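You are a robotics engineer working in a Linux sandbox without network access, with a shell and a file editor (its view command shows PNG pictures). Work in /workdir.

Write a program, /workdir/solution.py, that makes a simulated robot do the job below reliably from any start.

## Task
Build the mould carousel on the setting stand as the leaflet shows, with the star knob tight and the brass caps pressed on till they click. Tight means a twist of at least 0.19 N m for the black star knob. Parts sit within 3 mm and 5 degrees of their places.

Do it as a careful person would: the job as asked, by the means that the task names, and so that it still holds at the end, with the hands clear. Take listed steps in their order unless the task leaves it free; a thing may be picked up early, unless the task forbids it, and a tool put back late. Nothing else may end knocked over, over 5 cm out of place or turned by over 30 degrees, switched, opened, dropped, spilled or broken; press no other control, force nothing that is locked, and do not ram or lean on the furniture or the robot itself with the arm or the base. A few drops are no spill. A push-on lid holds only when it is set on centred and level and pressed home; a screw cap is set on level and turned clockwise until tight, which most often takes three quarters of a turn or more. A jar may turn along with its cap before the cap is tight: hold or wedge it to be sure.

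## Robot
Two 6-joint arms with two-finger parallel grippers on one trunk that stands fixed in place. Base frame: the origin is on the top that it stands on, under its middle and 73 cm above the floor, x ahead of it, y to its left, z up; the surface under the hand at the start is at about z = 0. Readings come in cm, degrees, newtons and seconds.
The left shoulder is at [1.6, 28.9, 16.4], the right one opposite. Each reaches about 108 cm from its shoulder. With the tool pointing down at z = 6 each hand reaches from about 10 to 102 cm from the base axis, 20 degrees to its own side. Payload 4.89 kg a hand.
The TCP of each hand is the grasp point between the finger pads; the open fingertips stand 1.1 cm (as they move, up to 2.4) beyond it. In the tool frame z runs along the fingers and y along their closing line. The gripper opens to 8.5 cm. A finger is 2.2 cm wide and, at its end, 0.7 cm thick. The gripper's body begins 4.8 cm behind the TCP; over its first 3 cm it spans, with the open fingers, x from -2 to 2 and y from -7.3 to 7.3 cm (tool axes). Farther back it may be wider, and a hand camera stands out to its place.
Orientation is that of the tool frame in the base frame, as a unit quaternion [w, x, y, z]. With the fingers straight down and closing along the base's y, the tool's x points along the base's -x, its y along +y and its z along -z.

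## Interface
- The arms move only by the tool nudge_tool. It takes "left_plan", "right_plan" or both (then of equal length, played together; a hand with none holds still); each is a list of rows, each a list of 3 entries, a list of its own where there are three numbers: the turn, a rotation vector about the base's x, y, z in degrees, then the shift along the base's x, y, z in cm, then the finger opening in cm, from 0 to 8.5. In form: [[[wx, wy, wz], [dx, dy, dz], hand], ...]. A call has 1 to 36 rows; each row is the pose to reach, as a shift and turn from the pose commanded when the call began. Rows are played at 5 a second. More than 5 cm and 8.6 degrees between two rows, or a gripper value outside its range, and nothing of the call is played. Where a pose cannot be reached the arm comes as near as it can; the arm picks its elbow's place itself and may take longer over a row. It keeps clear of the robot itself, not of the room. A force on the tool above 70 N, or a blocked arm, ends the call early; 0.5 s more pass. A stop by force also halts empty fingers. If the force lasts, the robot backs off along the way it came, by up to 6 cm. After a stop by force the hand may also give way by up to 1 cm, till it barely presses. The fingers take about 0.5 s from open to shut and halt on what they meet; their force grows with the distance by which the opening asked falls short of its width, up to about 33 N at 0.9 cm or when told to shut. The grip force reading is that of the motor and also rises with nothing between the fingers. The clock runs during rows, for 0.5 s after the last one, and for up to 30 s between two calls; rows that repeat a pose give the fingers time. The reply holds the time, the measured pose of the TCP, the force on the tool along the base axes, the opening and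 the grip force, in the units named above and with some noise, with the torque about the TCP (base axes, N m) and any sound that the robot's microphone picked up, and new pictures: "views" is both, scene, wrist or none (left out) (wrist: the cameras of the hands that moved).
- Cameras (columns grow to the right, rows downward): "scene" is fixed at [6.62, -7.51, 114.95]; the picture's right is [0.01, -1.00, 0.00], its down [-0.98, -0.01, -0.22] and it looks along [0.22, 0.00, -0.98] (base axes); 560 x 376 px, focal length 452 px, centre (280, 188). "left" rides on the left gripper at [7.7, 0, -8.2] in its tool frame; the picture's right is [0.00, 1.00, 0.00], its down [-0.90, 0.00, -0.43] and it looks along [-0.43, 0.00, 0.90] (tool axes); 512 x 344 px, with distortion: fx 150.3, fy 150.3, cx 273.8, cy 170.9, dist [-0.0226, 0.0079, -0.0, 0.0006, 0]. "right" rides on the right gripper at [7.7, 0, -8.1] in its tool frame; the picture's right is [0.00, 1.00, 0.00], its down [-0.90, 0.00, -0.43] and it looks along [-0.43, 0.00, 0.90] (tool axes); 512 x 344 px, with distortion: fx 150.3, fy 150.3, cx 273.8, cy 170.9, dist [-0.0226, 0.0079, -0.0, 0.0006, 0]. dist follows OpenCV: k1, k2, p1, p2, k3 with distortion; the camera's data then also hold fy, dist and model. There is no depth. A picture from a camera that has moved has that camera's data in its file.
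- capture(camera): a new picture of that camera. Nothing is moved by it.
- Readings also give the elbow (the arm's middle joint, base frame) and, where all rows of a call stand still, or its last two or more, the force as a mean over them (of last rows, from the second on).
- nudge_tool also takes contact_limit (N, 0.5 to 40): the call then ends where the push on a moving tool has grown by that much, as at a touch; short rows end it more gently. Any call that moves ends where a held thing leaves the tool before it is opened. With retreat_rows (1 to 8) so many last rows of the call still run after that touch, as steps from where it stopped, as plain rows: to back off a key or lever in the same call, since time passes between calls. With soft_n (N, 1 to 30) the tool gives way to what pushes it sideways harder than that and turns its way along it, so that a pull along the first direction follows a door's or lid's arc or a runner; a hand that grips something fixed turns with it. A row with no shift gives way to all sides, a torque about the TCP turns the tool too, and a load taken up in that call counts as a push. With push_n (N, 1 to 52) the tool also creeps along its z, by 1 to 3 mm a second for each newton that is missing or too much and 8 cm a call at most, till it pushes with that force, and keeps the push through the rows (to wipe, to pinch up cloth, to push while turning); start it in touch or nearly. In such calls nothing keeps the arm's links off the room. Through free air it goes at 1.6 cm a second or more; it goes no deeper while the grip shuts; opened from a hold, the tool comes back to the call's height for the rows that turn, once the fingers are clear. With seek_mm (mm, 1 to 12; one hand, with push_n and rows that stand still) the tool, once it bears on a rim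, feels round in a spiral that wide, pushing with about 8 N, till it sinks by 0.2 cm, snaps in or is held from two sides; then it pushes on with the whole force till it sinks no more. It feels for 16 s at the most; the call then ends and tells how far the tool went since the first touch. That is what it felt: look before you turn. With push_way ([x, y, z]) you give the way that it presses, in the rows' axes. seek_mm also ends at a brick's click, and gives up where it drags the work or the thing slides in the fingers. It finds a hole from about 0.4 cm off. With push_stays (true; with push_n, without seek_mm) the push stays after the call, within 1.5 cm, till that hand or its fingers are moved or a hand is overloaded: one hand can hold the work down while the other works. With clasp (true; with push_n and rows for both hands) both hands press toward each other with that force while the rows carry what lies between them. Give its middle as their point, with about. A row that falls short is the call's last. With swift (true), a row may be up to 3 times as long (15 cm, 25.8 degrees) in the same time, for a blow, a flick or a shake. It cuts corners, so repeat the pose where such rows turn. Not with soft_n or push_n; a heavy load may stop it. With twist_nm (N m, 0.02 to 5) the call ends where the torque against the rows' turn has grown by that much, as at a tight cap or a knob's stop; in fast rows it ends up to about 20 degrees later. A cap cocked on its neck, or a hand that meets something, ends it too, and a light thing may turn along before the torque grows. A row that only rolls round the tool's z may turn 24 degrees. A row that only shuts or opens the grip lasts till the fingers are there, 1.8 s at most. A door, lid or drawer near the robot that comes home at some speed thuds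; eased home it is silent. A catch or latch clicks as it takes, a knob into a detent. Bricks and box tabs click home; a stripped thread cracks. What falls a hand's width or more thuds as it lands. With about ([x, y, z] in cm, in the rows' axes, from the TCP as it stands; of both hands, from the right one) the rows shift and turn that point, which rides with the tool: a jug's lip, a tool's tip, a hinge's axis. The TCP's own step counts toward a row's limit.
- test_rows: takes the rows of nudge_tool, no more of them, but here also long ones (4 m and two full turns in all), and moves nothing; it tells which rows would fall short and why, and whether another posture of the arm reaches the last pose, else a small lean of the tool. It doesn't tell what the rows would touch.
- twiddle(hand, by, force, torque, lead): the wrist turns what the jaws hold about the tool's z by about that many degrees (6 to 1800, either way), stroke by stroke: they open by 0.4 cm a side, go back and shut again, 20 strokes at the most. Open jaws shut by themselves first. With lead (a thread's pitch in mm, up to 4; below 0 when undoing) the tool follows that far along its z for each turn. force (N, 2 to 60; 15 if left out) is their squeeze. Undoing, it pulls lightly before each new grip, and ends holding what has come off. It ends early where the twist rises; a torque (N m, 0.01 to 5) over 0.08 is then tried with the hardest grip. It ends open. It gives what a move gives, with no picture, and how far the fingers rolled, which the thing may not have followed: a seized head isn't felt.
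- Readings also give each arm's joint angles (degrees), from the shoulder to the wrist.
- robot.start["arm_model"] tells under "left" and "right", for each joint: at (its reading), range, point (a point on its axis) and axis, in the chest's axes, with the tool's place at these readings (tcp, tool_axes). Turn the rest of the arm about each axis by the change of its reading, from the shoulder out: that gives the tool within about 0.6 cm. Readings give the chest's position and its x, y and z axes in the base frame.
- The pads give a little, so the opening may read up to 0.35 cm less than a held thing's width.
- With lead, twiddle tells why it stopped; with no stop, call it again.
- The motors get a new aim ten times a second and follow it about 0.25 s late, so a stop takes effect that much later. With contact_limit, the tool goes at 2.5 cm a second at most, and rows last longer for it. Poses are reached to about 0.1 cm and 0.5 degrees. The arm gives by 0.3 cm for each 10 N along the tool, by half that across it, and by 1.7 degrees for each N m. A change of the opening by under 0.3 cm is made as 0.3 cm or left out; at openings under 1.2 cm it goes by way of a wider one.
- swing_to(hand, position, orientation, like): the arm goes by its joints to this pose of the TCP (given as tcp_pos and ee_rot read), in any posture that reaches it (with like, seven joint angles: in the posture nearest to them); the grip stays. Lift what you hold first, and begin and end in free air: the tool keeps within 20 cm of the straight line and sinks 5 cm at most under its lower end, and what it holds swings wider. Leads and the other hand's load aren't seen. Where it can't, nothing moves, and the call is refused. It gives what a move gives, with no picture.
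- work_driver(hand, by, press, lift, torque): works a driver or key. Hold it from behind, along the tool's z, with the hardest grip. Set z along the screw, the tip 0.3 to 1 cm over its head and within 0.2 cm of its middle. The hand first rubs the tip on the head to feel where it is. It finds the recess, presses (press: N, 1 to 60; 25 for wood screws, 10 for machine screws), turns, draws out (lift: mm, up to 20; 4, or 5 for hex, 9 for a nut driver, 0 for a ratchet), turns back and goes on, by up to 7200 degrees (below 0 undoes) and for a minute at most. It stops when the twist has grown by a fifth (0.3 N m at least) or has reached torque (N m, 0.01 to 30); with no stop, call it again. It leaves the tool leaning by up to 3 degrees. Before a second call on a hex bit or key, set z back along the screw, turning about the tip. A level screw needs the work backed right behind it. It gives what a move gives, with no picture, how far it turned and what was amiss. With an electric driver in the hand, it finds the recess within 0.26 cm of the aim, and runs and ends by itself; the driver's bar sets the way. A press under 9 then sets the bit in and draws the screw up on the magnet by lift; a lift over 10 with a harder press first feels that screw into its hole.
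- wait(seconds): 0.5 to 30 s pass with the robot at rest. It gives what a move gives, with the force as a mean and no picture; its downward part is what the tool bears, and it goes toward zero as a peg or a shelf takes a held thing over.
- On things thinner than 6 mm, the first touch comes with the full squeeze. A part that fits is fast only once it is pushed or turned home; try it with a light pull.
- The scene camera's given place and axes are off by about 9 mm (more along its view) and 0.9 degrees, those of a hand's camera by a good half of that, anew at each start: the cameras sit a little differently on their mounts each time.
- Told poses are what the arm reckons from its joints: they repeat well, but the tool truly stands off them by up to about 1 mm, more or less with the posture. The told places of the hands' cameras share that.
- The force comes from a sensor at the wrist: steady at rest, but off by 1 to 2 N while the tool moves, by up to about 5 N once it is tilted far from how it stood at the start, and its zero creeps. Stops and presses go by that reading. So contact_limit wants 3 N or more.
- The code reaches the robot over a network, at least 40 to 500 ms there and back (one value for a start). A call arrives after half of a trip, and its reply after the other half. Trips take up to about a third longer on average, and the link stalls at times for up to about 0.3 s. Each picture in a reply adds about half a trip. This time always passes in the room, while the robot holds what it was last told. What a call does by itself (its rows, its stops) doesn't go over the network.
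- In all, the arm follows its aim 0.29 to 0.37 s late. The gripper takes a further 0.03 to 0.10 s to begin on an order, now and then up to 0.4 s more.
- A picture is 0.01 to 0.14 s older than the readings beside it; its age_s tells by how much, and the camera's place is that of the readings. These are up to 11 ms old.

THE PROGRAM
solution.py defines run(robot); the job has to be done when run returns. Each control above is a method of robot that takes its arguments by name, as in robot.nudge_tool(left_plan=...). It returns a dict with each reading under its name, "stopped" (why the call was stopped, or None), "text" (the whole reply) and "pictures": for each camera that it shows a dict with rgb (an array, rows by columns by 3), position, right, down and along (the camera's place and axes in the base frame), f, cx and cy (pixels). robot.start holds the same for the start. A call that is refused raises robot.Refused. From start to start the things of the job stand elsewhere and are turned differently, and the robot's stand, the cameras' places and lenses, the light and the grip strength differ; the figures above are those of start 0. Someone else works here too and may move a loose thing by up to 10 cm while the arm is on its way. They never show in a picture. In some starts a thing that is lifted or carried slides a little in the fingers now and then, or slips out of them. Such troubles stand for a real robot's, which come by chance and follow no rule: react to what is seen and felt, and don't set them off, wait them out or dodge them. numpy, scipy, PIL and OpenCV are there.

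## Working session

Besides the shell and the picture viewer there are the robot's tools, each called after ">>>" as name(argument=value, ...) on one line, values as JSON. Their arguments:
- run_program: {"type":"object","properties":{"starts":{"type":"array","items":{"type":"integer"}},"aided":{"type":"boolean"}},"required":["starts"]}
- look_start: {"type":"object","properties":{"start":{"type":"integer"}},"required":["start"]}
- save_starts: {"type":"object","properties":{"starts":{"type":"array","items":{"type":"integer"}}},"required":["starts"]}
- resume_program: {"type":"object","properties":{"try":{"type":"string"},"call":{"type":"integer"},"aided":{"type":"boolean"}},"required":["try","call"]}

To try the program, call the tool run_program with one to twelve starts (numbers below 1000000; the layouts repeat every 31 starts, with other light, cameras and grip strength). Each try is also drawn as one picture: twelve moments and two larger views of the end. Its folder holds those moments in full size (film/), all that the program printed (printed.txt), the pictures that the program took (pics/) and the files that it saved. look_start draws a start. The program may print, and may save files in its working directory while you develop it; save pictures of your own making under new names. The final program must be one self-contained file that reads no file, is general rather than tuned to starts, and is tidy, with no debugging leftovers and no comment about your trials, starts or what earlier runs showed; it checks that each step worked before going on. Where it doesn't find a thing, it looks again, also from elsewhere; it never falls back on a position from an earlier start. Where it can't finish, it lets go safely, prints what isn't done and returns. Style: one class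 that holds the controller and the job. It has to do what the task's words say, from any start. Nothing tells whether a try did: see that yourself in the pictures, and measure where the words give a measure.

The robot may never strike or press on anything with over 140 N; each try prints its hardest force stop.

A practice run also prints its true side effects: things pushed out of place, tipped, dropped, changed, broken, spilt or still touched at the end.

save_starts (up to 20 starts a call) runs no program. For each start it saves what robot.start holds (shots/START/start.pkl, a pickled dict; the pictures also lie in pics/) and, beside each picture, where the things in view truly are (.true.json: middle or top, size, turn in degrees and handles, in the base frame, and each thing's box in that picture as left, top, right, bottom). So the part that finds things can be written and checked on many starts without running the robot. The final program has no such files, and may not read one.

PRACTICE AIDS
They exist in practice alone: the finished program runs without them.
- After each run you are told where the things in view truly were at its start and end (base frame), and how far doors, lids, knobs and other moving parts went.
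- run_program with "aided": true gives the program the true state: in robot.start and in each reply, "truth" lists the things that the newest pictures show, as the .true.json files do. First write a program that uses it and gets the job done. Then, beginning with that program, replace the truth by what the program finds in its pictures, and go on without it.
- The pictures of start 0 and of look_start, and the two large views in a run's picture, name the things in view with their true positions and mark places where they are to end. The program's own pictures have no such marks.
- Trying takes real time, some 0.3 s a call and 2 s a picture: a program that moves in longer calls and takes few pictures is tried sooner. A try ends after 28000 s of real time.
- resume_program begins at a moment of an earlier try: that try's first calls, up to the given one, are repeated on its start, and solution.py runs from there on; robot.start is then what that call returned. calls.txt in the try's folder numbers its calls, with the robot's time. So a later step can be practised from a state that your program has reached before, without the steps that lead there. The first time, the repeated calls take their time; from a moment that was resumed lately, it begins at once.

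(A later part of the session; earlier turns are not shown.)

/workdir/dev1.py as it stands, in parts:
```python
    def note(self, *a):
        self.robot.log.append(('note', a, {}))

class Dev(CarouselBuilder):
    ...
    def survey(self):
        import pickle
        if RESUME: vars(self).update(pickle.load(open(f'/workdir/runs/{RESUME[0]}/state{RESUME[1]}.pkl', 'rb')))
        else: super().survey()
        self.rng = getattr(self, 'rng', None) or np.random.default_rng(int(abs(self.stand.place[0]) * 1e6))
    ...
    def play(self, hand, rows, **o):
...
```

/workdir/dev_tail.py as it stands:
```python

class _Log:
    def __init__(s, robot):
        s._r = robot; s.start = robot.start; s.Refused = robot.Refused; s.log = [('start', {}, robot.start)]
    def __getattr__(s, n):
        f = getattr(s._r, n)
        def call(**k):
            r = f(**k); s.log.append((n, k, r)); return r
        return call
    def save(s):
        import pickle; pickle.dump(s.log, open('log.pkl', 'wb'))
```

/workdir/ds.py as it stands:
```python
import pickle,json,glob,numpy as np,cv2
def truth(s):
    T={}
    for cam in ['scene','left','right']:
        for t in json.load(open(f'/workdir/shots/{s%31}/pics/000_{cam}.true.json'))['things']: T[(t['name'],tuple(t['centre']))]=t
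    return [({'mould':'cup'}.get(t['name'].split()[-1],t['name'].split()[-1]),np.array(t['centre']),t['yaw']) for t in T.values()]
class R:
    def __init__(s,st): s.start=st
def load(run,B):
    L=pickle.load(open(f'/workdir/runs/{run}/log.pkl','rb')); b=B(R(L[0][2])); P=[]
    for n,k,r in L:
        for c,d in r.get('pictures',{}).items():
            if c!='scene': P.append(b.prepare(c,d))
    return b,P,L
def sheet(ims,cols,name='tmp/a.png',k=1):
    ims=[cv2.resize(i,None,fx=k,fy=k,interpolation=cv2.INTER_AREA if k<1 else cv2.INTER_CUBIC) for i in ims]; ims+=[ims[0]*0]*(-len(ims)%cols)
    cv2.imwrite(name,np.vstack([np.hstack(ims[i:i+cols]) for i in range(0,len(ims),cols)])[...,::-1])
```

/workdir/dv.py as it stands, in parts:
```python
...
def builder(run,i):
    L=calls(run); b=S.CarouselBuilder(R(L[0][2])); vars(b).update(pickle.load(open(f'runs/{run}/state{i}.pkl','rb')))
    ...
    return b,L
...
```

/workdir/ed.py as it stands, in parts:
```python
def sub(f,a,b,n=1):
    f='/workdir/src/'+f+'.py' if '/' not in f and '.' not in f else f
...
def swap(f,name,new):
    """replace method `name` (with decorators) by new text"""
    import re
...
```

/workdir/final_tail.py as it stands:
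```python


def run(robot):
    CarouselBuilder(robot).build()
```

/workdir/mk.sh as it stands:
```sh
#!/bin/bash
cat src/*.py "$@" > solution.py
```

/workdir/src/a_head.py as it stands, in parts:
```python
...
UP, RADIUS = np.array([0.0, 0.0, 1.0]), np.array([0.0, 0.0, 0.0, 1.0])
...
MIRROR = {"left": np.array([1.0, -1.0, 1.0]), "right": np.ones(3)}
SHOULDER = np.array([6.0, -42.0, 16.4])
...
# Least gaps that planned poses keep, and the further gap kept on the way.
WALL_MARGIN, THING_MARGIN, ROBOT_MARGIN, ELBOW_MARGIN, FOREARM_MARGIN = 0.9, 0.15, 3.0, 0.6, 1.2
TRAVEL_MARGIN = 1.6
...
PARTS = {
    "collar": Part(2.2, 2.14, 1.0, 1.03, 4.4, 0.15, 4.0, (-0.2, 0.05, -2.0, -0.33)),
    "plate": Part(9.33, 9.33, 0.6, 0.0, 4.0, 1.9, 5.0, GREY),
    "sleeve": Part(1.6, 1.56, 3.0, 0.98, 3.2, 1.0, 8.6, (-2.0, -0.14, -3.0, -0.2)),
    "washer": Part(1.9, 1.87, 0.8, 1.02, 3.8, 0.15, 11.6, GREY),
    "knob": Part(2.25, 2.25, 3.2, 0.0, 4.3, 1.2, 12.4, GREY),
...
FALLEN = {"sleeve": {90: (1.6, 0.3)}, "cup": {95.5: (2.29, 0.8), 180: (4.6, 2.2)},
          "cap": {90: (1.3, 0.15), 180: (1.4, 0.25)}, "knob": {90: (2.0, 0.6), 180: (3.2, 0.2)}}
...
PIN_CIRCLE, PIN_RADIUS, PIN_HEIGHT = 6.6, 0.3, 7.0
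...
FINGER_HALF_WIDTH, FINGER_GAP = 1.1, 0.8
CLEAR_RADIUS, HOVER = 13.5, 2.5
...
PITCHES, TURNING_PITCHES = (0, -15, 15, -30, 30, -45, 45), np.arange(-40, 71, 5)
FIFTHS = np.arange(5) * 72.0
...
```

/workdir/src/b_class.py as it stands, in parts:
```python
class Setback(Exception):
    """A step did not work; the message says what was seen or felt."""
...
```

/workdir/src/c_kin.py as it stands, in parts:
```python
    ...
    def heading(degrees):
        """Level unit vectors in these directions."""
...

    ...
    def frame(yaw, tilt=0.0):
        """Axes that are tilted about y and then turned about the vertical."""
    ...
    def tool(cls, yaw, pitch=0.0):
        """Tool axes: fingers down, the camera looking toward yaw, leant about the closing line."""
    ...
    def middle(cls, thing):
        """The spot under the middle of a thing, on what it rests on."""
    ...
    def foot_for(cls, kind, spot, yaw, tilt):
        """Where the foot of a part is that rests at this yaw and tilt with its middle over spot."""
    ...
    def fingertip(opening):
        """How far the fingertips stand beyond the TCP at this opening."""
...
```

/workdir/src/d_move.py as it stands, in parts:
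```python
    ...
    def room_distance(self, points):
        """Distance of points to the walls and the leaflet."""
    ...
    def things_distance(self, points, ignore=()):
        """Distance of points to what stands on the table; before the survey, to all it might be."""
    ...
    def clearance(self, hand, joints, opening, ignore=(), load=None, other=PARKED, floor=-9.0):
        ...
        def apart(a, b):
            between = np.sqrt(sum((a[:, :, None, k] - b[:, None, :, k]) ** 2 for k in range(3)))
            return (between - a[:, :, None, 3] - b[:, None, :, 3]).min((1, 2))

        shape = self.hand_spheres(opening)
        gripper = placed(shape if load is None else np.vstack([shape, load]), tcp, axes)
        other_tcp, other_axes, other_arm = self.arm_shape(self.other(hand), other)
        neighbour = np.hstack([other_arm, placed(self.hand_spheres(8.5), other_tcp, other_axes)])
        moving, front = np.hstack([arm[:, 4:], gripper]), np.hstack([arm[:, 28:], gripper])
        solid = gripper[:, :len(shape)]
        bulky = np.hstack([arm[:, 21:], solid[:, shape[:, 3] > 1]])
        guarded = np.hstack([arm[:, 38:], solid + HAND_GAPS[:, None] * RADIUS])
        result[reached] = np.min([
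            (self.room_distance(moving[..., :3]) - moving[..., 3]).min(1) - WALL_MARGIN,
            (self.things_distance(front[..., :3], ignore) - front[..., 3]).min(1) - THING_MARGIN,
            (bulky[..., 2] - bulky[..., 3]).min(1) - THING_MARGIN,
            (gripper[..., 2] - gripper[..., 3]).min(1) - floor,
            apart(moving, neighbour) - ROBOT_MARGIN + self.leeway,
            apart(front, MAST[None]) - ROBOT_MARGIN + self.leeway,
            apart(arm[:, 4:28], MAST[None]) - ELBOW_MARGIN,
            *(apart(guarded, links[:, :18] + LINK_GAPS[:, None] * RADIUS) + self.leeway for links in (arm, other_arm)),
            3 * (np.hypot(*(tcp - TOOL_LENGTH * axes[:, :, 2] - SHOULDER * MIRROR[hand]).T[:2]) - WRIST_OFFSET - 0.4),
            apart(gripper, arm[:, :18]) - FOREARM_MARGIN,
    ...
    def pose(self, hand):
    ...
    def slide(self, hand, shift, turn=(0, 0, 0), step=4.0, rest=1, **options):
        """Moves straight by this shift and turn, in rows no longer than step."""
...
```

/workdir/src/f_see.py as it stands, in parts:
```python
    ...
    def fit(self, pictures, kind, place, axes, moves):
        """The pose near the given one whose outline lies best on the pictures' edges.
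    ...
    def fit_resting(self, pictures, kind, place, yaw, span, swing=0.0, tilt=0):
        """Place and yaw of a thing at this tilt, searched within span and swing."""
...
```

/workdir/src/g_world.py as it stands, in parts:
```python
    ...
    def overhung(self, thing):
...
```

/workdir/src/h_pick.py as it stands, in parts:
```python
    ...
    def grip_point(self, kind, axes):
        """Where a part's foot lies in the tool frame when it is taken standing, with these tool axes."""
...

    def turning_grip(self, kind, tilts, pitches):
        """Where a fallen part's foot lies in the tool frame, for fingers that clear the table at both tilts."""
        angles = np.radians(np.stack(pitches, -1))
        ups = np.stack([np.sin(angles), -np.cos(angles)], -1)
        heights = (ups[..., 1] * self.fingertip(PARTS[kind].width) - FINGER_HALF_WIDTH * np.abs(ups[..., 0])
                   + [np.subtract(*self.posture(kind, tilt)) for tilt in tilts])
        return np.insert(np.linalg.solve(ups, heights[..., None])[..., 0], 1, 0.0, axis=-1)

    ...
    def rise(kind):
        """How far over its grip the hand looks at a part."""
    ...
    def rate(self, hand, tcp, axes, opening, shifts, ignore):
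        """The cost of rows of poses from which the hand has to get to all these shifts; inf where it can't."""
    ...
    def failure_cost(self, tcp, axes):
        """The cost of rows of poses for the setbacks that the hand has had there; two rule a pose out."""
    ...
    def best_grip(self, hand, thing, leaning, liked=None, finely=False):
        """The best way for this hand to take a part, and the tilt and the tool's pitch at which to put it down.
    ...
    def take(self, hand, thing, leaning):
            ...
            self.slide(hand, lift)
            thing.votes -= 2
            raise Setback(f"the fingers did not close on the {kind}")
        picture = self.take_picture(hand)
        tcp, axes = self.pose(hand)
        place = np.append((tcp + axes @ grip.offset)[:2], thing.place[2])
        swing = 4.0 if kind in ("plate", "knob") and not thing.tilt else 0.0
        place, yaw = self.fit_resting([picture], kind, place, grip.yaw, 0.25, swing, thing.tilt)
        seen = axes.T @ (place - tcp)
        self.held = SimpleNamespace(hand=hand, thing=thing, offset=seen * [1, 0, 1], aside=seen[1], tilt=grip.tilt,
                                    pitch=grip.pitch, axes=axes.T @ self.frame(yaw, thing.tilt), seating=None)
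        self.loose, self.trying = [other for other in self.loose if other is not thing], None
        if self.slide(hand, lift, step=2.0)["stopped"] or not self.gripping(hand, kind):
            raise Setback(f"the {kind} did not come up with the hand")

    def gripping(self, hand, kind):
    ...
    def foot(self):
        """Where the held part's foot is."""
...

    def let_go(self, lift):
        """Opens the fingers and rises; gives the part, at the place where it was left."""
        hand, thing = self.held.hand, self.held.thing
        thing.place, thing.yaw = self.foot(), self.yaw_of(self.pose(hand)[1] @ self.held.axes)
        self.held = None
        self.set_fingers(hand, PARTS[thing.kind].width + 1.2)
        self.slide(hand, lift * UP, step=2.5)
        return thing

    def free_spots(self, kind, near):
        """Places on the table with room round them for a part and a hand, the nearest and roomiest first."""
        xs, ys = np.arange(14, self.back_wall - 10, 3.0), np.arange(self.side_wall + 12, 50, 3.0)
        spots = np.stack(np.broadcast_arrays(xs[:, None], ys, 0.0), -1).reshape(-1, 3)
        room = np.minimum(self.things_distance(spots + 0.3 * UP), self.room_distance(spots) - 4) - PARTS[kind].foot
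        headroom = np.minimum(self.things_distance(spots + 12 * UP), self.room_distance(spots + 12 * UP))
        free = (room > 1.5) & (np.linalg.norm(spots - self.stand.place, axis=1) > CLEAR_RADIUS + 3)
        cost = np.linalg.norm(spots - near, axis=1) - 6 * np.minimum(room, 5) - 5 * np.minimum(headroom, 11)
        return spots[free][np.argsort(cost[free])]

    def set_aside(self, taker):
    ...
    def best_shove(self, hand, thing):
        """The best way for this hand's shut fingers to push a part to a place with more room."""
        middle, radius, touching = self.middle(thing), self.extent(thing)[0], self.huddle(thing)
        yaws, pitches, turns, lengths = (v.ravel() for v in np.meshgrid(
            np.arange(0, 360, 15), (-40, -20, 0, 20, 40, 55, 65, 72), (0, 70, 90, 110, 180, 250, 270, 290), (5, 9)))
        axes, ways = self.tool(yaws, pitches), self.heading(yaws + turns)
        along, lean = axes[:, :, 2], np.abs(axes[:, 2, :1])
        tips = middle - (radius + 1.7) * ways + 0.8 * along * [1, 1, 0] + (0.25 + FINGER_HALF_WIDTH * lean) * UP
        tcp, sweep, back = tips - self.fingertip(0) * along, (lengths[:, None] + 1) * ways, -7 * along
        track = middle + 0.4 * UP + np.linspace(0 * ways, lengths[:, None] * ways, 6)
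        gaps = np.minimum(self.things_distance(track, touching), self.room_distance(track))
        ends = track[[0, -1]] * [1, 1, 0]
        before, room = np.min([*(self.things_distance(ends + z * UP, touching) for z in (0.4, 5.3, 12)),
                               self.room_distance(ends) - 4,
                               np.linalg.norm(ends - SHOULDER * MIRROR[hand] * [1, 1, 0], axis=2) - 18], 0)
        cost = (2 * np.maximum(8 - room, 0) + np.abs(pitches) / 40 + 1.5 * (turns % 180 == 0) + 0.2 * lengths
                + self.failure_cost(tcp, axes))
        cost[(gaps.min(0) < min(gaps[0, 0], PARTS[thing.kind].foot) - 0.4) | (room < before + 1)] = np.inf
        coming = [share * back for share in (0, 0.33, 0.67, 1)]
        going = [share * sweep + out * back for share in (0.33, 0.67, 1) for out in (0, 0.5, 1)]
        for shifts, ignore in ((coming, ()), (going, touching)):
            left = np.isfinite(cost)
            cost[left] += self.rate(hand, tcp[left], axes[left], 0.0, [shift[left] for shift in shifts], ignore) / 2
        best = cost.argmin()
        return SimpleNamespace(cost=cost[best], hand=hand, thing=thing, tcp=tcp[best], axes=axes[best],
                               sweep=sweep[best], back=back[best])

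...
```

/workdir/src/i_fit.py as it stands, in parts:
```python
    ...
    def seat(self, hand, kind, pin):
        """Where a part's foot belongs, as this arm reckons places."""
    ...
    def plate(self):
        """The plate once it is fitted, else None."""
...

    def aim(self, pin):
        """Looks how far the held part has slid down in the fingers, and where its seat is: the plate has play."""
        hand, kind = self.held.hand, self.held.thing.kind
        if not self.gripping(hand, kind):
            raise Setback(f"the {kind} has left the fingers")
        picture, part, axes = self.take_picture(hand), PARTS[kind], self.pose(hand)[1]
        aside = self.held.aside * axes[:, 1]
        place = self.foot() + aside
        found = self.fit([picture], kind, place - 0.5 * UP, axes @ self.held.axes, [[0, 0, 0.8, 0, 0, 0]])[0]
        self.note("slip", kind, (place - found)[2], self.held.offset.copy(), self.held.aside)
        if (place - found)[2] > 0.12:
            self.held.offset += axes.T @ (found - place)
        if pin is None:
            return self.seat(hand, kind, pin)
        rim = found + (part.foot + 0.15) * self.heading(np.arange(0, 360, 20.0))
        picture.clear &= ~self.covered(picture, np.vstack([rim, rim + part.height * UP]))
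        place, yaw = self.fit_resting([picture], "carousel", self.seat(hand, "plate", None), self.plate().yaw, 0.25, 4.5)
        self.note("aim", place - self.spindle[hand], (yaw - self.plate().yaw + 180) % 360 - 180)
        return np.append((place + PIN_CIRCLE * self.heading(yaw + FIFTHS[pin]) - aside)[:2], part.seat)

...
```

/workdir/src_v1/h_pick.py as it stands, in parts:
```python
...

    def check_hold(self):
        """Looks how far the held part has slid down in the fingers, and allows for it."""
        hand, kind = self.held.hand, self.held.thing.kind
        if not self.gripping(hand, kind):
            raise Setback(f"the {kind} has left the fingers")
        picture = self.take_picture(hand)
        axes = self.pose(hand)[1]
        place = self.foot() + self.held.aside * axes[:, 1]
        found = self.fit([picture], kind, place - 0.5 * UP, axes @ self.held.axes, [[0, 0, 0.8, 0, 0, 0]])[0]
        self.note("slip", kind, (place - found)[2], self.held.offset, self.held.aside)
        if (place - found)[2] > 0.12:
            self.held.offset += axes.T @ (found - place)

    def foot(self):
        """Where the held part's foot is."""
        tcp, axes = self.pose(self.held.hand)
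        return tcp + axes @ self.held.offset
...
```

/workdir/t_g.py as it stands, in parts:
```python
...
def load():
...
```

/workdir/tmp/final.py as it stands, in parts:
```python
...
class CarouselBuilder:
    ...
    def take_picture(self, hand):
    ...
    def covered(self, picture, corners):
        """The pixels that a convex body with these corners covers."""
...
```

```bash
cd /workdir && cat > tmp/p.py <<'EOF'
import sys; sys.path.insert(0,'/workdir')
from ed import *
sub('a_head','0.9, 0.15, 3.0, 0.6, 1.2','0.9, 0.15, 3.0, 1.4, 1.2')
sub('d_move','''        moving, front = np.hstack([arm[:, 4:], gripper]), np.hstack([arm[:, 28:], gripper])
''','''        moving, outer, front = (np.hstack([arm[:, first:], gripper]) for first in (4, 18, 28))
''')
sub('d_move','''(self.things_distance(front[..., :3], ignore) - front[..., 3])''','''(self.things_distance(outer[..., :3], ignore) - outer[..., 3])''')
sub('h_pick','''                               np.linalg.norm(ends - SHOULDER * MIRROR[hand] * [1, 1, 0], axis=2) - 18], 0)''','''                               *(np.hypot(*(ends - SHOULDER * side).T[:2]).T - 18 for side in MIRROR.values())], 0)''')
sub('h_pick','''        free = (room > 1.5) & (np.linalg.norm(spots - self.stand.place, axis=1) > CLEAR_RADIUS + 3)
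''','''        free = (room > 1.5) & (np.linalg.norm(spots - self.stand.place, axis=1) > CLEAR_RADIUS + 3)
        for tcp, _ in self.failed_poses:
            free &= np.hypot(*(spots - tcp).T[:2]) > PARTS[kind].foot + 6
''')
sub('h_pick','''            raise Setback(f"the {kind} has left the fingers")
        thing = self.let_go(lift)''','''            raise Setback(f"the {kind} has left the fingers")
        if self.foot()[2] > rest + 0.7:
            self.failed_poses.append(self.pose(hand))
            self.slide(hand, lift * UP)
            self.check_hold()
            raise Setback(f"something stands where the {kind} was to be put down")
        thing = self.let_go(lift)''')
sub('h_pick','''    def let_go(self, lift):''','''    def check_hold(self):
        """Looks how far the held part has slid down in the fingers; gives a picture of what lies beyond it."""
        hand, kind = self.held.hand, self.held.thing.kind
        if not self.gripping(hand, kind):
            raise Setback(f"the {kind} has left the fingers")
        picture, part, axes = self.take_picture(hand), PARTS[kind], self.pose(hand)[1]
        place = self.foot() + self.held.aside * axes[:, 1]
        found = self.fit([picture], kind, place - 0.5 * UP, axes @ self.held.axes, [[0, 0, 0.8, 0, 0, 0]])[0]
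        self.note("slip", kind, (place - found)[2], self.held.offset.copy(), self.held.aside)
        if (place - found)[2] > 0.12:
            self.held.offset += axes.T @ (found - place)
        rim = found + (part.foot + 0.15) * self.heading(np.arange(0, 360, 20.0))
        picture.clear &= ~self.covered(picture, np.vstack([rim, rim + part.height * UP]))
        return picture

    def let_go(self, lift):''')
swap('i_fit','aim','''
    def aim(self, pin):
        """Looks where the held part's seat is, since the plate has play."""
        hand, kind, picture = self.held.hand, self.held.thing.kind, self.check_hold()
        if pin is None:
            return self.seat(hand, kind, pin)
        place, yaw = self.fit_resting(
            [picture], "carousel", self.seat(hand, "plate", None), self.plate().yaw, 0.25, 4.5)
        self.note("aim", place - self.spindle[hand], (yaw - self.plate().yaw + 180) % 360 - 180)
        place += PIN_CIRCLE * self.heading(yaw + FIFTHS[pin]) - self.held.aside * self.pose(hand)[1][:, 1]
        return np.append(place[:2], PARTS[kind].seat)
''')
EOF
python3 tmp/p.py && ./mk.sh dev1.py dev_tail.py && cat > t_lie.py <<'EOF'
# map of fallen parts that can be gripped (G), shoved to a grippable place (s), shoved (.), or not (#)
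import sys
from dv import *
b,L=builder(sys.argv[1],int(sys.argv[2])); kind=sys.argv[3]; tilt=float(sys.argv[4]); tilt=tilt if tilt%1 else int(tilt)
b.readings=L[-1][2]; b.failed_poses=[]; b.loose=[t for t in b.loose if t.kind!=kind and len(sys.argv)>5]; others=list(b.loose)
print('wall',b.side_wall,'stand',b.stand.place)
def grip(t): return min(b.best_grip(h,t,True).cost for h in S.HANDS)
for y in np.arange(b.side_wall+3,b.side_wall+26,5):
    row=[]
    for x in np.arange(12,68,6):
        cell=''
        for yaw in (0,45,90,135):
            spot=np.array([x,y,0.]); t=NS(kind=kind,place=b.foot_for(kind,spot,yaw,tilt),yaw=float(yaw),tilt=tilt,votes=4,doubtful=False); b.loose=others+[t]
            if np.hypot(x-6,y+42)<10 or b.room_distance(spot)<2.5: cell+=' '; continue
            if np.isfinite(grip(t)): cell+='G'; continue
            p=min((b.best_shove(h,t) for h in S.HANDS),key=lambda p:p.cost)
            if np.isinf(p.cost): cell+='#'; continue
            t.place=t.place+p.sweep*(1-1.6/np.linalg.norm(p.sweep)); cell+='s' if np.isfinite(grip(t)) else '.'
        row.append(cell)
    print(f'{y:4.0f}',' '.join(row),flush=True)
EOF
time python3 t_lie.py 028_start72 14 cup 95.5
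```

```text
wall -58.75 stand [35.63 -5.96  0.  ]
 -56 #### #### ##G# ##G# ##G# ##G# ##G# ..Gs ..Gs ####
 -51 #### .s.. #GG# #GGG .GGG sGGG .GGG .GGG ..GG ###G
 -46      G... GGGG GGGG GGGG GGGG sGGG .GGG #GGG ###G
 -41      Gs.. GGGG GGGG GGGG GGGG GGGG GGGG GGGG GG#G
 -36      GGss GGGG GGGG GGGG GGGG GGGG GGGG GGGG GG##
real	0m38.275s
user	0m38.166s
sys	0m0.195s
```

```bash
cd /workdir && cat > tmp/q2.py <<'EOF'
import sys; sys.path.insert(0,'/workdir')
from dv import *
import glob
for f in sorted(glob.glob('runs/01[6-9]*/log.pkl')+glob.glob('runs/02[0-8]*/log.pkl')):
    try: A=[(n,k,None) for n,k,r in pickle.load(open(f,'rb')) if n in('note','step')]; s=pickle.load(open(sorted(glob.glob(f[:-7]+'state*.pkl'))[0],'rb'))
    except Exception as e: continue
    out=[]; pend=None
    for n,k,_ in A:
        if n=='step': pend=None
        if n=='note' and k[0]=='STAGED': pend='S'
        if n=='note' and k[0]=='SETBACK' and ('left the' in k[1] or 'come up' in k[1]): pend='N'; out.append('|N:'+k[1].split()[1])
        if n=='note' and k[0]=='examined' and pend=='N' and k[5]:
            p=k[2]; out.append(f"{k[1]} t{k[4]:.0f} w{p[1]-s['side_wall']:.0f} b{np.hypot(p[0]-6,p[1]+42):.0f} s{np.hypot(*(p-s['stand'].place)[:2]):.0f}"); pend='done'
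        if n=='note' and k[0]=='shove' and pend=='done': out.append('SHOVE'); pend=None
    if out: print(f[5:-8],*out)
EOF
python3 tmp/q2.py
```

```text
016_start1 |N:cap cap t0 w29 b26 s26 |N:cap cap t180 w27 b22 s30
016_start10 |N:cup cup t96 w43 b43 s10 |N:ring ring t0 w15 b26 s38 |N:in cup t0 w23 b61 s43 |N:in cup t96 w44 b40 s8
016_start11 |N:in washer t0 w67 b59 s16
016_start5 |N:in knob t0 w72 b57 s24
016_start9 |N:in sleeve t90 w71 b60 s32
021_start18 |N:cap cap t0 w29 b41 s26
021_start22 |N:in cup t0 w49 b55 s11
023_start25 |N:in ring t0 w44 b38 s14 |N:in cap t180 w12 b40 s41 |N:in cap t0 w19 b38 s35
023_start28 |N:in cup t96 w19 b44 s36
023_start29 |N:in sleeve t0 w74 b69 s21 |N:ring ring t0 w30 b26 s25 |N:cap cap t0 w33 b44 s22
025_start66 |N:cap cap t0 w44 b40 s11
025_start67 |N:cup cup t0 w22 b45 s35
025_start71 |N:washer washer t0 w82 b91 s41 |N:in
025_start84 |N:ring ring t0 w21 b42 s34 |N:cup cup t0 w5 b31 s48
026_start67 |N:cup cup t0 w13 b26 s41
028_start72 |N:in cap t0 w54 b40 s15 |N:cup cup t96 w8 b20 s46 SHOVE
028_start74 |N:knob cap t0 w54 b60 s13 |N:ring ring t0 w18 b22 s36 |N:ring ring t0 w18 b22 s36
028_start76 |N:in cap t0 w20 b25 s33
```

```bash
cd /workdir && cat > tmp/p.py <<'EOF'
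import sys; sys.path.insert(0,'/workdir')
from ed import *
swap('h_pick','best_grip','''
    def standing_grips(self, thing, pitches, period):
        """Rows of ways to take a standing part.

        Each has the tool's axes, the part's foot in the base frame and in the tool frame, the part's yaw,
        a cost, and the part's tilt and the tool's pitch at which the part is put down.
        """
        period = {"plate": 36, "knob": 60}.get(thing.kind, period)
        turns, pitches = (v.ravel() for v in np.meshgrid(np.arange(0, 360, period), pitches))
        axes = self.tool(thing.yaw + turns + 30 * (thing.kind == "knob"), pitches)
        return axes, thing.place, self.grip_point(thing.kind, axes), thing.yaw, np.abs(pitches) / 12, 0, pitches

    def turning_grips(self, thing, period):
        """Ways to take a fallen part so that a change of pitch stands it up, or lays it down if it is upside down."""
        kind, tilt, middling = thing.kind, thing.tilt, TURNING_PITCHES.mean()
        period = {"knob": 60}.get(kind, period) if tilt == 180 else 180
        turns, pitches = (v.ravel() for v in np.meshgrid(np.arange(0, 360, period), TURNING_PITCHES))
        goal = min(FALLEN[kind]) if tilt == 180 else 0
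        backward = pitches > middling if tilt == 180 or kind == "sleeve" else turns == 0
        yaws = thing.yaw + turns + np.where(backward, 0, 180)
        after = pitches + np.where(backward, goal - tilt, tilt - goal)
        turnable = np.abs(after - middling) <= np.ptp(TURNING_PITCHES) / 2
        return (self.tool(thing.yaw + turns + 30 * (period == 60), pitches),
                self.foot_for(kind, self.middle(thing), yaws, tilt),
                self.turning_point(kind, (tilt, goal), (pitches, after)), yaws,
                np.abs(pitches + after - 2 * middling) / 24 + 6 * ~turnable,
                np.where(turnable, goal, tilt), np.where(turnable, after, pitches))

    def endwise_grips(self, thing):
        """Ways to take a lying part by its two ends, which serve only to move it."""
        height = PARTS[thing.kind].height
        turns, pitches = (v.ravel() for v in np.meshgrid([90, 270], TURNING_PITCHES))
        axes = self.tool(thing.yaw + turns, pitches)
        offsets = (self.fingertip(height) - 0.9) * UP - height / 2 * self.frame(thing.yaw, thing.tilt)[:, 2] @ axes
        return axes, thing.place, offsets, thing.yaw, 9 + np.abs(pitches) / 24, thing.tilt, pitches

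    def grips(self, thing, leaning):
        """Sets of ways to take a part, the usual ones first."""
        part = PARTS[thing.kind]
        if not thing.tilt:
            yield self.standing_grips(thing, PITCHES if leaning else [0], 15)
            if leaning:
                yield self.standing_grips(thing, TURNING_PITCHES, 2.5)
        else:
            yield self.turning_grips(thing, 15)
            if thing.tilt == 180:
                yield self.turning_grips(thing, 2.5)
            elif abs(part.height - part.width) < 0.6:
                yield self.endwise_grips(thing)

    def best_grip(self, hand, thing, leaning, liked=None):
        """The best way for this hand to take a part; its cost is inf if there is none."""
        kind = thing.kind
        for axes, feet, offsets, yaws, costs, tilts, pitches in () if self.overhung(thing) else self.grips(thing, leaning):
            tcp = feet - np.einsum("nij,nj->ni", axes, offsets)
            costs = costs + self.failure_cost(tcp, axes) + self.rate(
                hand, tcp, axes, PARTS[kind].width + 2 * FINGER_GAP, np.linspace(0.2 * UP, self.rise(kind) * UP, 4), [thing])
            if liked is not None:
                costs -= 1.5 * (np.abs(axes - liked).max((1, 2)) < 0.1)
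            best = costs.argmin()
            if np.isfinite(costs[best]):
                yaw, tilt, pitch = (v[best] for v in np.broadcast_arrays(yaws, tilts, pitches))
                return SimpleNamespace(cost=costs[best], tcp=tcp[best], axes=axes[best], offset=offsets[best],
                                       yaw=yaw, tilt=tilt, pitch=pitch)
        return SimpleNamespace(cost=np.inf)
''')
sub('h_pick','def turning_grip(self','def turning_point(self')
sub('h_pick','''        seen = axes.T @ (place - tcp)
        self.held = SimpleNamespace(hand=hand, thing=thing, offset=seen * [1, 0, 1], aside=seen[1], tilt=grip.tilt,
                                    pitch=grip.pitch, axes=axes.T @ self.frame(yaw, thing.tilt), seating=None)
''','''        error = axes.T @ (place - tcp) - grip.offset
        self.held = SimpleNamespace(hand=hand, thing=thing, offset=grip.offset + error * [1, 0, 1], aside=error[1],
                                    axes=axes.T @ self.frame(yaw, thing.tilt), tilt=grip.tilt, pitch=grip.pitch,
                                    seating=None)
''')
EOF
python3 tmp/p.py && ./mk.sh dev1.py dev_tail.py && time python3 t_lie.py 028_start72 14 cup 95.5; python3 - <<'EOF'
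from dv import *
b,L=builder('028_start72',14); b.readings=L[-1][2]
t=[t for t in b.loose if t.kind=='cup'][0]
for k in ('cup','ring','cap'):
    t.kind=k
    for h in S.HANDS:
        for lean in (0,1): g=b.best_grip(h,t,lean); print(k,h,lean,round(g.cost,1),getattr(g,'offset',''))
t.kind='cup'; t.place=np.array([24.14,-50.34,2.29]); t.yaw=156.2; t.tilt=95.5
for h in S.HANDS: print(b.best_grip(h,t,True))
EOF
```

```text
wall -58.75 stand [35.63 -5.96  0.  ]
 -56 #### #### G#G# G#G# G#G# G#G# G#G# GsGs GsGs ####
 -51 #### .s.. GGGG GGGG GGGG GGGG GGGG GGGG GGGG #G#G
 -46      G... GGGG GGGG GGGG GGGG GGGG GGGG GGGG #G#G
 -41      GsGs GGGG GGGG GGGG GGGG GGGG GGGG GGGG GGGG
 -36      GGGG GGGG GGGG GGGG GGGG GGGG GGGG GGGG GGGG
cup left 0 inf 
cup left 1 1.8 [1.1  0.   4.53]
cup right 0 inf 
cup right 1 2.7 [1.1  0.   4.53]
ring left 0 inf 
ring left 1 1.7 [0.53 0.   2.38]
ring right 0 inf 
ring right 1 2.9 [-1.03  0.    2.29]
cap left 0 inf 
cap left 1 1.7 [0.56 0.   2.8 ]
cap right 0 inf 
cap right 1 2.9 [-1.11  0.    2.68]
namespace(cost=np.float64(12.147167752251878), tcp=array([ 22.18, -49.11,   3.3 ]), axes=array([[ 0.39,  0.91, -0.1 ],
       [ 0.88, -0.4 , -0.24],
       [-0.26,  0.  , -0.97]]), offset=array([-0.06,  2.29,  1.06]), yaw=np.float64(156.2), tilt=np.float64(95.5), pitch=np.int64(-15))
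namespace(cost=inf)
real	0m29.240s
user	0m28.561s
sys	0m0.277s
```

```bash
cd /workdir && ls && cat mk.sh mkfinal.sh && tail -30 solution.py && wc -l src/*.py
```

```text
__pycache__
ba.py
base.py
dev1.py
dev2.py
dev3.py
dev4.py
dev5.py
dev6.py
dev_tail.py
ds.py
dv.py
e1.py
e2.py
e3.py
ed.py
fake.py
final_tail.py
geo.py
kin.py
lg.py
mk.sh
mkfinal.sh
old_solution.py
pics
pv.py
runs
shots
sm.py
solution.py
src
src_v1
src_v2
start0
t_aim.py
t_aim2.py
t_ba.py
t_ba2.py
t_cl.py
t_cl2.py
t_col.py
t_det.py
t_drop.py
t_feas.py
t_g.py
t_gap.py
t_hv.py
t_knob.py
t_lean.py
t_lie.py
t_mv.py
t_ov.py
t_pl.py
t_q.py
t_q2.py
t_r13.py
t_r13b.py
t_reg.py
t_room.py
t_self.py
t_self2.py
t_self3.py
t_shape.py
t_why.py
t_world.py
t_x.py
tmp
why.py
x1.py
#!/bin/bash
cat src/*.py "$@" > solution.py
#!/bin/bash
cat src/*.py final_tail.py | grep -v '^ *self\.note(' > ${1:-solution.py}
        super().hover(pin)
    def play(self, hand, rows, **o):
        if not (self.armed and self.held and self.held.hand == hand): return super().play(hand, rows, **o)
        self.armed = False
        k = int(self.rng.uniform(LO, HI) * len(rows)); w = self.opening[hand]
        plan = [[list(map(float, t)), list(map(float, s)), w + 2.8 * (i >= k - 1)] for i, (t, s) in enumerate(rows[:k + 2])]
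        self.readings = self.robot.nudge_tool(**{hand + '_plan': plan}, views='none')
        self.readings = self.robot.nudge_tool(**{hand + '_plan': [[[0, 0, 0], [0, 0, 0], w]] * 2}, views='none')
        self.note('STAGED', self.held.thing.kind, self.foot() - self.stand.place)
        raise Setback('staged drop')
def run(robot):
    import traceback
    robot = _Log(robot)
    try: Dev(robot).build()
    except Exception: print(traceback.format_exc()[-600:])
    finally: robot.save()
RESUME = None
LAST = 20
RATE, LO, HI = 0.0, 0.15, 0.95

class _Log:
    def __init__(s, robot):
        s._r = robot; s.start = robot.start; s.Refused = robot.Refused; s.log = [('start', {}, robot.start)]
    def __getattr__(s, n):
        f = getattr(s._r, n)
        def call(**k):
            r = f(**k); s.log.append((n, k, r)); return r
        return call
    def save(s):
        import pickle; pickle.dump(s.log, open('log.pkl', 'wb'))
    85 src/a_head.py
    27 src/b_class.py
   132 src/c_kin.py
   290 src/d_move.py
    96 src/e_pic.py
   297 src/f_see.py
   255 src/g_world.py
   290 src/h_pick.py
   329 src/i_fit.py
  1801 total
```

```bash
cd /workdir && cat src/a_head.py src/b_class.py src/c_kin.py
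```

```text
"""Builds the mould carousel on its setting stand with two arms and their wrist cameras.

Lengths are in cm, forces in N and angles in degrees (joint angles in radians).
Positions are in the base frame unless a name says otherwise.
"""
from collections import Counter, namedtuple
from contextlib import suppress
from functools import cache
from types import SimpleNamespace

import cv2
import numpy as np
from scipy import ndimage
from scipy.optimize import least_squares
from scipy.sparse.csgraph import shortest_path
from scipy.spatial import cKDTree
from scipy.spatial.transform import Rotation

UP, RADIUS = np.array([0.0, 0.0, 1.0]), np.array([0.0, 0.0, 0.0, 1.0])
HANDS = ("left", "right")

# The arms. The left one is the mirror image of the right one.
MIRROR = {"left": np.array([1.0, -1.0, 1.0]), "right": np.ones(3)}
SHOULDER = np.array([6.0, -42.0, 16.4])
UPPER_ARM, FOREARM, WRIST_OFFSET, WRIST_LINK, TOOL_LENGTH = 42.5, 39.2, 13.4, 10.0, 24.2
JOINT_RANGE = np.radians([[-168.5, 168.5], [-85, 105], [18, 157], [-55, 265], [20, 160], [-172, 172]])
JOINT_LEVERS = np.array([20, 20, 20, 10, 10, 5])
PARKED = np.radians([0, -22, 42, 20, 90, 0])
LENS = np.array([7.7, 0.0, -8.2])
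PALM = 4.8
MAST = np.array([[0, 0, 3, 5.5], [0, 0, 9, 5.5], [5, 0, 13, 4.5], [-2, 0, 16, 5], [-5, 0, 26, 5],
                 [-7, 0, 35, 5], [-9, 0, 44, 5], [-11, 0, 53, 5], [-13, 0, 62, 5], [-14, 0, 71, 6],
                 [-13, 0, 84, 13]], float)

# Least gaps that planned poses keep, and the further gap kept on the way.
WALL_MARGIN, THING_MARGIN, ROBOT_MARGIN, ELBOW_MARGIN, FOREARM_MARGIN = 0.9, 0.15, 3.0, 1.4, 1.2
TRAVEL_MARGIN = 1.6
# The robot refuses to bring a hand near an arm's foot, base, shoulder and upper arm. The gap that it
# wants is the sum of one for that link and one for the fingers, the gripper's body or the camera.
LINK_GAPS, HAND_GAPS = np.repeat([4.7, 2.9, 0.5, 4.1], [1, 3, 3, 11]), np.repeat([0, 1.5, -2.0], [36, 2, 2])
UNSURVEYED_HEIGHT = 27.0
LEAFLET_WIDTH, LEAFLET_LENGTH, LEAFLET_SLOPE = 42.0, 31.0, 60.0

# Views that cover the table: hand, x, distance from the side wall (None: by the right arm's foot), yaw.
SURVEY_VIEWS = [("right", 22, 20, -90), ("right", 42, 18, 0), ("right", 58, 20, -30), ("right", 35, 42, 90),
                ("right", 22, 45, 170), ("left", 50, 88, 0), ("left", 30, 85, 90), ("left", 25, 60, 180),
                ("left", 45, 55, -60), ("left", 25, None, -140)]

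# The parts: radius at the foot and at the top, height, radius of the bore, width between the pads,
# height of the fingertips over the foot when held, height of the foot when fitted, and colour.
# A colour is a range of greenness and one of blueness, both as log ratios against the table's tint.
Part = namedtuple("Part", "foot top height bore width hold seat colour")
GREY, GLARE = (-0.25, -0.055, -0.17, 0.17), 240
PARTS = {
    "collar": Part(2.2, 2.14, 1.0, 1.03, 4.4, 0.15, 4.0, (-0.2, 0.05, -2.0, -0.33)),
    "plate": Part(9.33, 9.33, 0.6, 0.0, 4.0, 1.9, 5.0, GREY),
    "sleeve": Part(1.6, 1.56, 3.0, 0.98, 3.2, 1.0, 8.6, (-2.0, -0.14, -3.0, -0.2)),
    "washer": Part(1.9, 1.87, 0.8, 1.02, 3.8, 0.15, 11.6, GREY),
    "knob": Part(2.25, 2.25, 3.2, 0.0, 4.3, 1.2, 12.4, GREY),
    "ring": Part(2.6, 2.55, 0.9, 0.4, 5.2, 0.15, 5.6, (-0.4, 0.05, 0.2, 2.0)),
    "cup": Part(2.3, 1.86, 4.6, 0.38, 4.1, 2.2, 6.5, (-0.11, 0.06, -0.45, -0.12)),
    "cap": Part(1.3, 1.23, 1.4, 0.0, 2.6, 0.25, 11.1, (-0.11, 0.09, -0.7, -0.13)),
    "stand": Part(9.2, 6.5, 0.65, 0.0, 0.0, 0.0, 0.0, GREY),
}
COUNTS = {"collar": 1, "plate": 1, "sleeve": 1, "washer": 1, "knob": 1, "ring": 5, "cup": 5, "cap": 5}
# The leaflet's steps: a part and the number of its pin on the plate, or None for the spindle.
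STEPS = [(kind, pin if count > 1 else None) for kind, count in COUNTS.items() for pin in range(count)]

# How a fallen part may lie. For each tilt: the height of its foot's middle, and of the fingertips that take it.
FALLEN = {"sleeve": {90: (1.6, 0.3)}, "cup": {95.5: (2.29, 0.8), 180: (4.6, 2.2)},
          "cap": {90: (1.3, 0.15), 180: (1.4, 0.25)}, "knob": {90: (2.0, 0.6), 180: (3.2, 0.2)}}
HUB_RADIUS, HUB_HEIGHT = 2.0, 3.6
PIN_CIRCLE, PIN_RADIUS, PIN_HEIGHT = 6.6, 0.3, 7.0
INDEX_CIRCLE, INDEX_TOP = 3.5, 6.1
DISC_RADIUS, DISC_TOP, SPINDLE_RADIUS, SPINDLE_TOP, STUD_RADIUS, STUD_TOP = 4.46, 4.0, 0.9, 11.9, 0.4, 13.15
KNOB_DIP, KNOB_RIM, KNOB_UNDERSIDE, KNOB_HUB, CAP_RIM, CAP_SOCKET = 0.38, 2.98, 1.8, 1.3, 1.26, 0.39
FINGER_HALF_WIDTH, FINGER_GAP = 1.1, 0.8
CLEAR_RADIUS, HOVER = 13.5, 2.5
THREAD_PITCH, KNOB_TWIST = 0.125, 0.28
PITCHES, TURNING_PITCHES = (0, -15, 15, -30, 30, -45, 45), np.arange(-40, 71, 5)
FIFTHS = np.arange(5) * 72.0

# An outline's points lie on the top edge, the bottom edge, a mark on either face (such as a bore), or a flank.
TOP_EDGE, BOTTOM_EDGE, MARK, UNDER_MARK, FLANK = range(5)


class Setback(Exception):
    """A step did not work; the message says what was seen or felt."""


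class CarouselBuilder:
    """The controller of both arms and the job itself."""

    def __init__(self, robot):
        self.robot = robot
        self.readings = robot.start
        self.random = np.random.default_rng(0)
        self.opening = {hand: 8.5 for hand in HANDS}
        self.mount = {camera: np.zeros(6) for camera in HANDS}
        self.table_tint = {}
        self.back_wall = self.side_wall = None
        self.leaflet = self.clutter = self.stand = None
        self.unseen = self.unseen_origin = None
        self.spindle = {}
        self.last_seen = self.trying = None
        self.failed_poses = []
        self.leeway = 0.0
        self.loose = []
        self.fitted = []
        self.held = None
        self.clicked = False
        self.twist_zero = 0.0
    # ------------------------------------------------------------------ geometry

    @staticmethod
    def turn(rotation_vector):
        return Rotation.from_rotvec(rotation_vector, degrees=True).as_matrix()

    @staticmethod
    def turn_between(before, after):
        return Rotation.from_matrix(after @ before.T).as_rotvec(degrees=True)

    @staticmethod
    def heading(degrees):
        """Level unit vectors in these directions."""
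        angle = np.radians(degrees)
        return np.stack([np.cos(angle), np.sin(angle), 0 * angle], -1)

    @staticmethod
    def frame(yaw, tilt=0.0):
        """Axes that are tilted about y and then turned about the vertical."""
        return Rotation.from_euler("ZY", np.stack(np.broadcast_arrays(yaw, tilt), -1), degrees=True).as_matrix()

    @staticmethod
    def yaw_of(axes):
        return np.degrees(np.arctan2(-axes[0, 1], axes[1, 1]))

    @classmethod
    def tool(cls, yaw, pitch=0.0):
        """Tool axes: fingers down, the camera looking toward yaw, leant about the closing line."""
        return cls.frame(yaw, pitch) * [-1, 1, -1]

    @staticmethod
    def posture(kind, tilt):
        """The heights of a part's foot, and of the fingertips that take it, when it rests at this tilt."""
        return FALLEN[kind][tilt] if tilt else (0.0, PARTS[kind].hold)

    @classmethod
    def middle(cls, thing):
        """The spot under the middle of a thing, on what it rests on."""
        return thing.place - cls.foot_for(thing.kind, 0.0, thing.yaw, thing.tilt)

    @classmethod
    def foot_for(cls, kind, spot, yaw, tilt):
        """Where the foot of a part is that rests at this yaw and tilt with its middle over spot."""
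        lever = PARTS[kind].height / 2 * cls.frame(yaw, tilt)[..., 2] * [1, 1, 0]
        return spot + cls.posture(kind, tilt)[0] * UP - lever

    @staticmethod
    def extent(thing):
        """Radius and height of an upright cylinder round a thing's middle that covers it."""
        part = PARTS[thing.kind]
        if 0 < thing.tilt < 180:
            return np.hypot(part.foot, part.height / 2) - 0.2, 2 * part.foot
        return part.foot, part.height

    @staticmethod
    def fingertip(opening):
        """How far the fingertips stand beyond the TCP at this opening."""
        return np.sqrt(5.75 ** 2 - (opening / 2 - 0.55) ** 2) - 3.3

    @staticmethod
    def arm_shape(hand, joints):
        """TCP, tool axes and covering spheres (x, y, z, r) of an arm for rows of joint angles."""
        pan, lift, elbow_bend, pitch, yaw, roll = np.atleast_2d(joints).T[..., None]
        ahead = np.hstack([np.cos(pan), np.sin(pan), 0 * pan])
        inward = np.cross(UP, ahead)

        def leaning(angle):
            return np.sin(angle) * ahead + np.cos(angle) * UP

        shoulder = SHOULDER + 0 * ahead
        elbow = shoulder + UPPER_ARM * leaning(lift)
        wrist = elbow + FOREARM * leaning(lift + elbow_bend)
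        droop = lift + elbow_bend - pitch
        link = leaning(droop + np.pi / 2)
        z = np.cos(yaw) * inward - np.sin(yaw) * leaning(droop)
        x = -np.cos(roll) * link - np.sin(roll) * np.cross(z, link)
        knee = wrist + WRIST_OFFSET * inward
        head = knee + WRIST_LINK * link
        capsules = [(shoulder - 11.4 * UP, shoulder, 6.3, 1),
                    (shoulder - 7 * UP, shoulder + 2 * UP, 6.2, 3),
                    (shoulder + 7 * inward, shoulder + 15.8 * inward, 6.2, 3),
                    (shoulder + 13.8 * inward, elbow + 13.8 * inward, 5.3, 11),
                    (elbow + 2.7 * inward, elbow + 14.7 * inward, 5.8, 3),
                    (elbow + 0.7 * inward, wrist + 0.7 * inward, 4.3, 11),
                    (wrist + 1.3 * inward + leaning(lift + elbow_bend), wrist, 7.0, 1),
                    (knee - 1.2 * link, knee, 5.2, 1),
                    (wrist - 1.3 * inward, wrist + 12.7 * inward, 4.4, 4),
                    (knee - link, head + link, 4.4, 4),
                    (head - 2 * z, head + 11 * z, 4.4, 5)]
        centres = np.concatenate([a[:, None] + np.linspace(0, 1, n)[:, None] * (b - a)[:, None]
                                  for a, b, _, n in capsules], 1) * MIRROR[hand]
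        radii = np.concatenate([[r] * n for _, _, r, n in capsules])
        spheres = np.dstack([centres, np.broadcast_to(radii, centres.shape[:2])])
        tcp, x, z = (v * MIRROR[hand] for v in (head + TOOL_LENGTH * z, x, z))
        return tcp, np.stack([x, np.cross(z, x), z], 2), spheres

    @staticmethod
    def joints_for(hand, tcp, axes):
        """Joint angles for rows of poses; a row is NaN where the pose is out of reach."""
        x, z = (np.reshape(axes, (-1, 3, 3))[:, :, k] * MIRROR[hand] for k in (0, 2))
        head = np.atleast_2d(tcp) * MIRROR[hand] - TOOL_LENGTH * z - SHOULDER

        def dot(a, b):
            return (a * b).sum(1)

        with np.errstate(invalid="ignore"):
            pan = np.arctan2(head[:, 1], head[:, 0]) - np.arcsin(WRIST_OFFSET / np.hypot(*head.T[:2]))
            ahead = np.stack([np.cos(pan), np.sin(pan), 0 * pan], 1)
            yaw = np.arccos(dot(z, np.cross(UP, ahead)))
            droop = np.arctan2(-dot(z, ahead), -z[:, 2])
            link = np.cos(droop)[:, None] * ahead - np.sin(droop)[:, None] * UP
            out, high = dot(head - WRIST_LINK * link, ahead), (head - WRIST_LINK * link)[:, 2]
            bend = np.arccos((out ** 2 + high ** 2 - UPPER_ARM ** 2 - FOREARM ** 2)
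                             / (2 * UPPER_ARM * FOREARM))
            lift = np.arctan2(out, high) - np.arctan2(FOREARM * np.sin(bend),
                                                      UPPER_ARM + FOREARM * np.cos(bend))
            roll = np.arctan2(-dot(x, np.cross(z, link)), -dot(x, link))
        joints = np.stack([pan, lift, bend, lift + bend - droop, yaw, roll], 1)
        joints[~((joints > JOINT_RANGE[:, 0]) & (joints < JOINT_RANGE[:, 1])).all(1)] = np.nan
        return joints

    @classmethod
    def hand_spheres(cls, opening):
        """Spheres (x, y, z, r) in the tool frame that cover the gripper and its camera."""
        tip, half = cls.fingertip(opening), opening / 2
        side = [(x, half + 0.38, tip - h, 0.45) for x in (-0.7, 0, 0.7) for h in (0.4, 1.1, 1.8)]
        side += [(x, half + y, tip - h, r) for x in (-0.55, 0.55)
                 for y, h, r in ((0.7, 2.7, 0.85), (1.1, 3.8, 1.0), (2.2, 5.1, 1.1))]
        side += [(0, 5.6, -6.6, 1.7), (0, 5.6, -8.8, 1.7), (0, half / 2 + 1.2, -6.2, 2.0)]
        middle = [(0, 0, -6.8, 2.0), (0, 0, -10.2, 4.0), (8.2, 0, -9.3, 3.1), (5, 0, -12.5, 2.3)]
        return np.vstack([side, np.array(side) * [1, -1, 1, 1], middle])
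```

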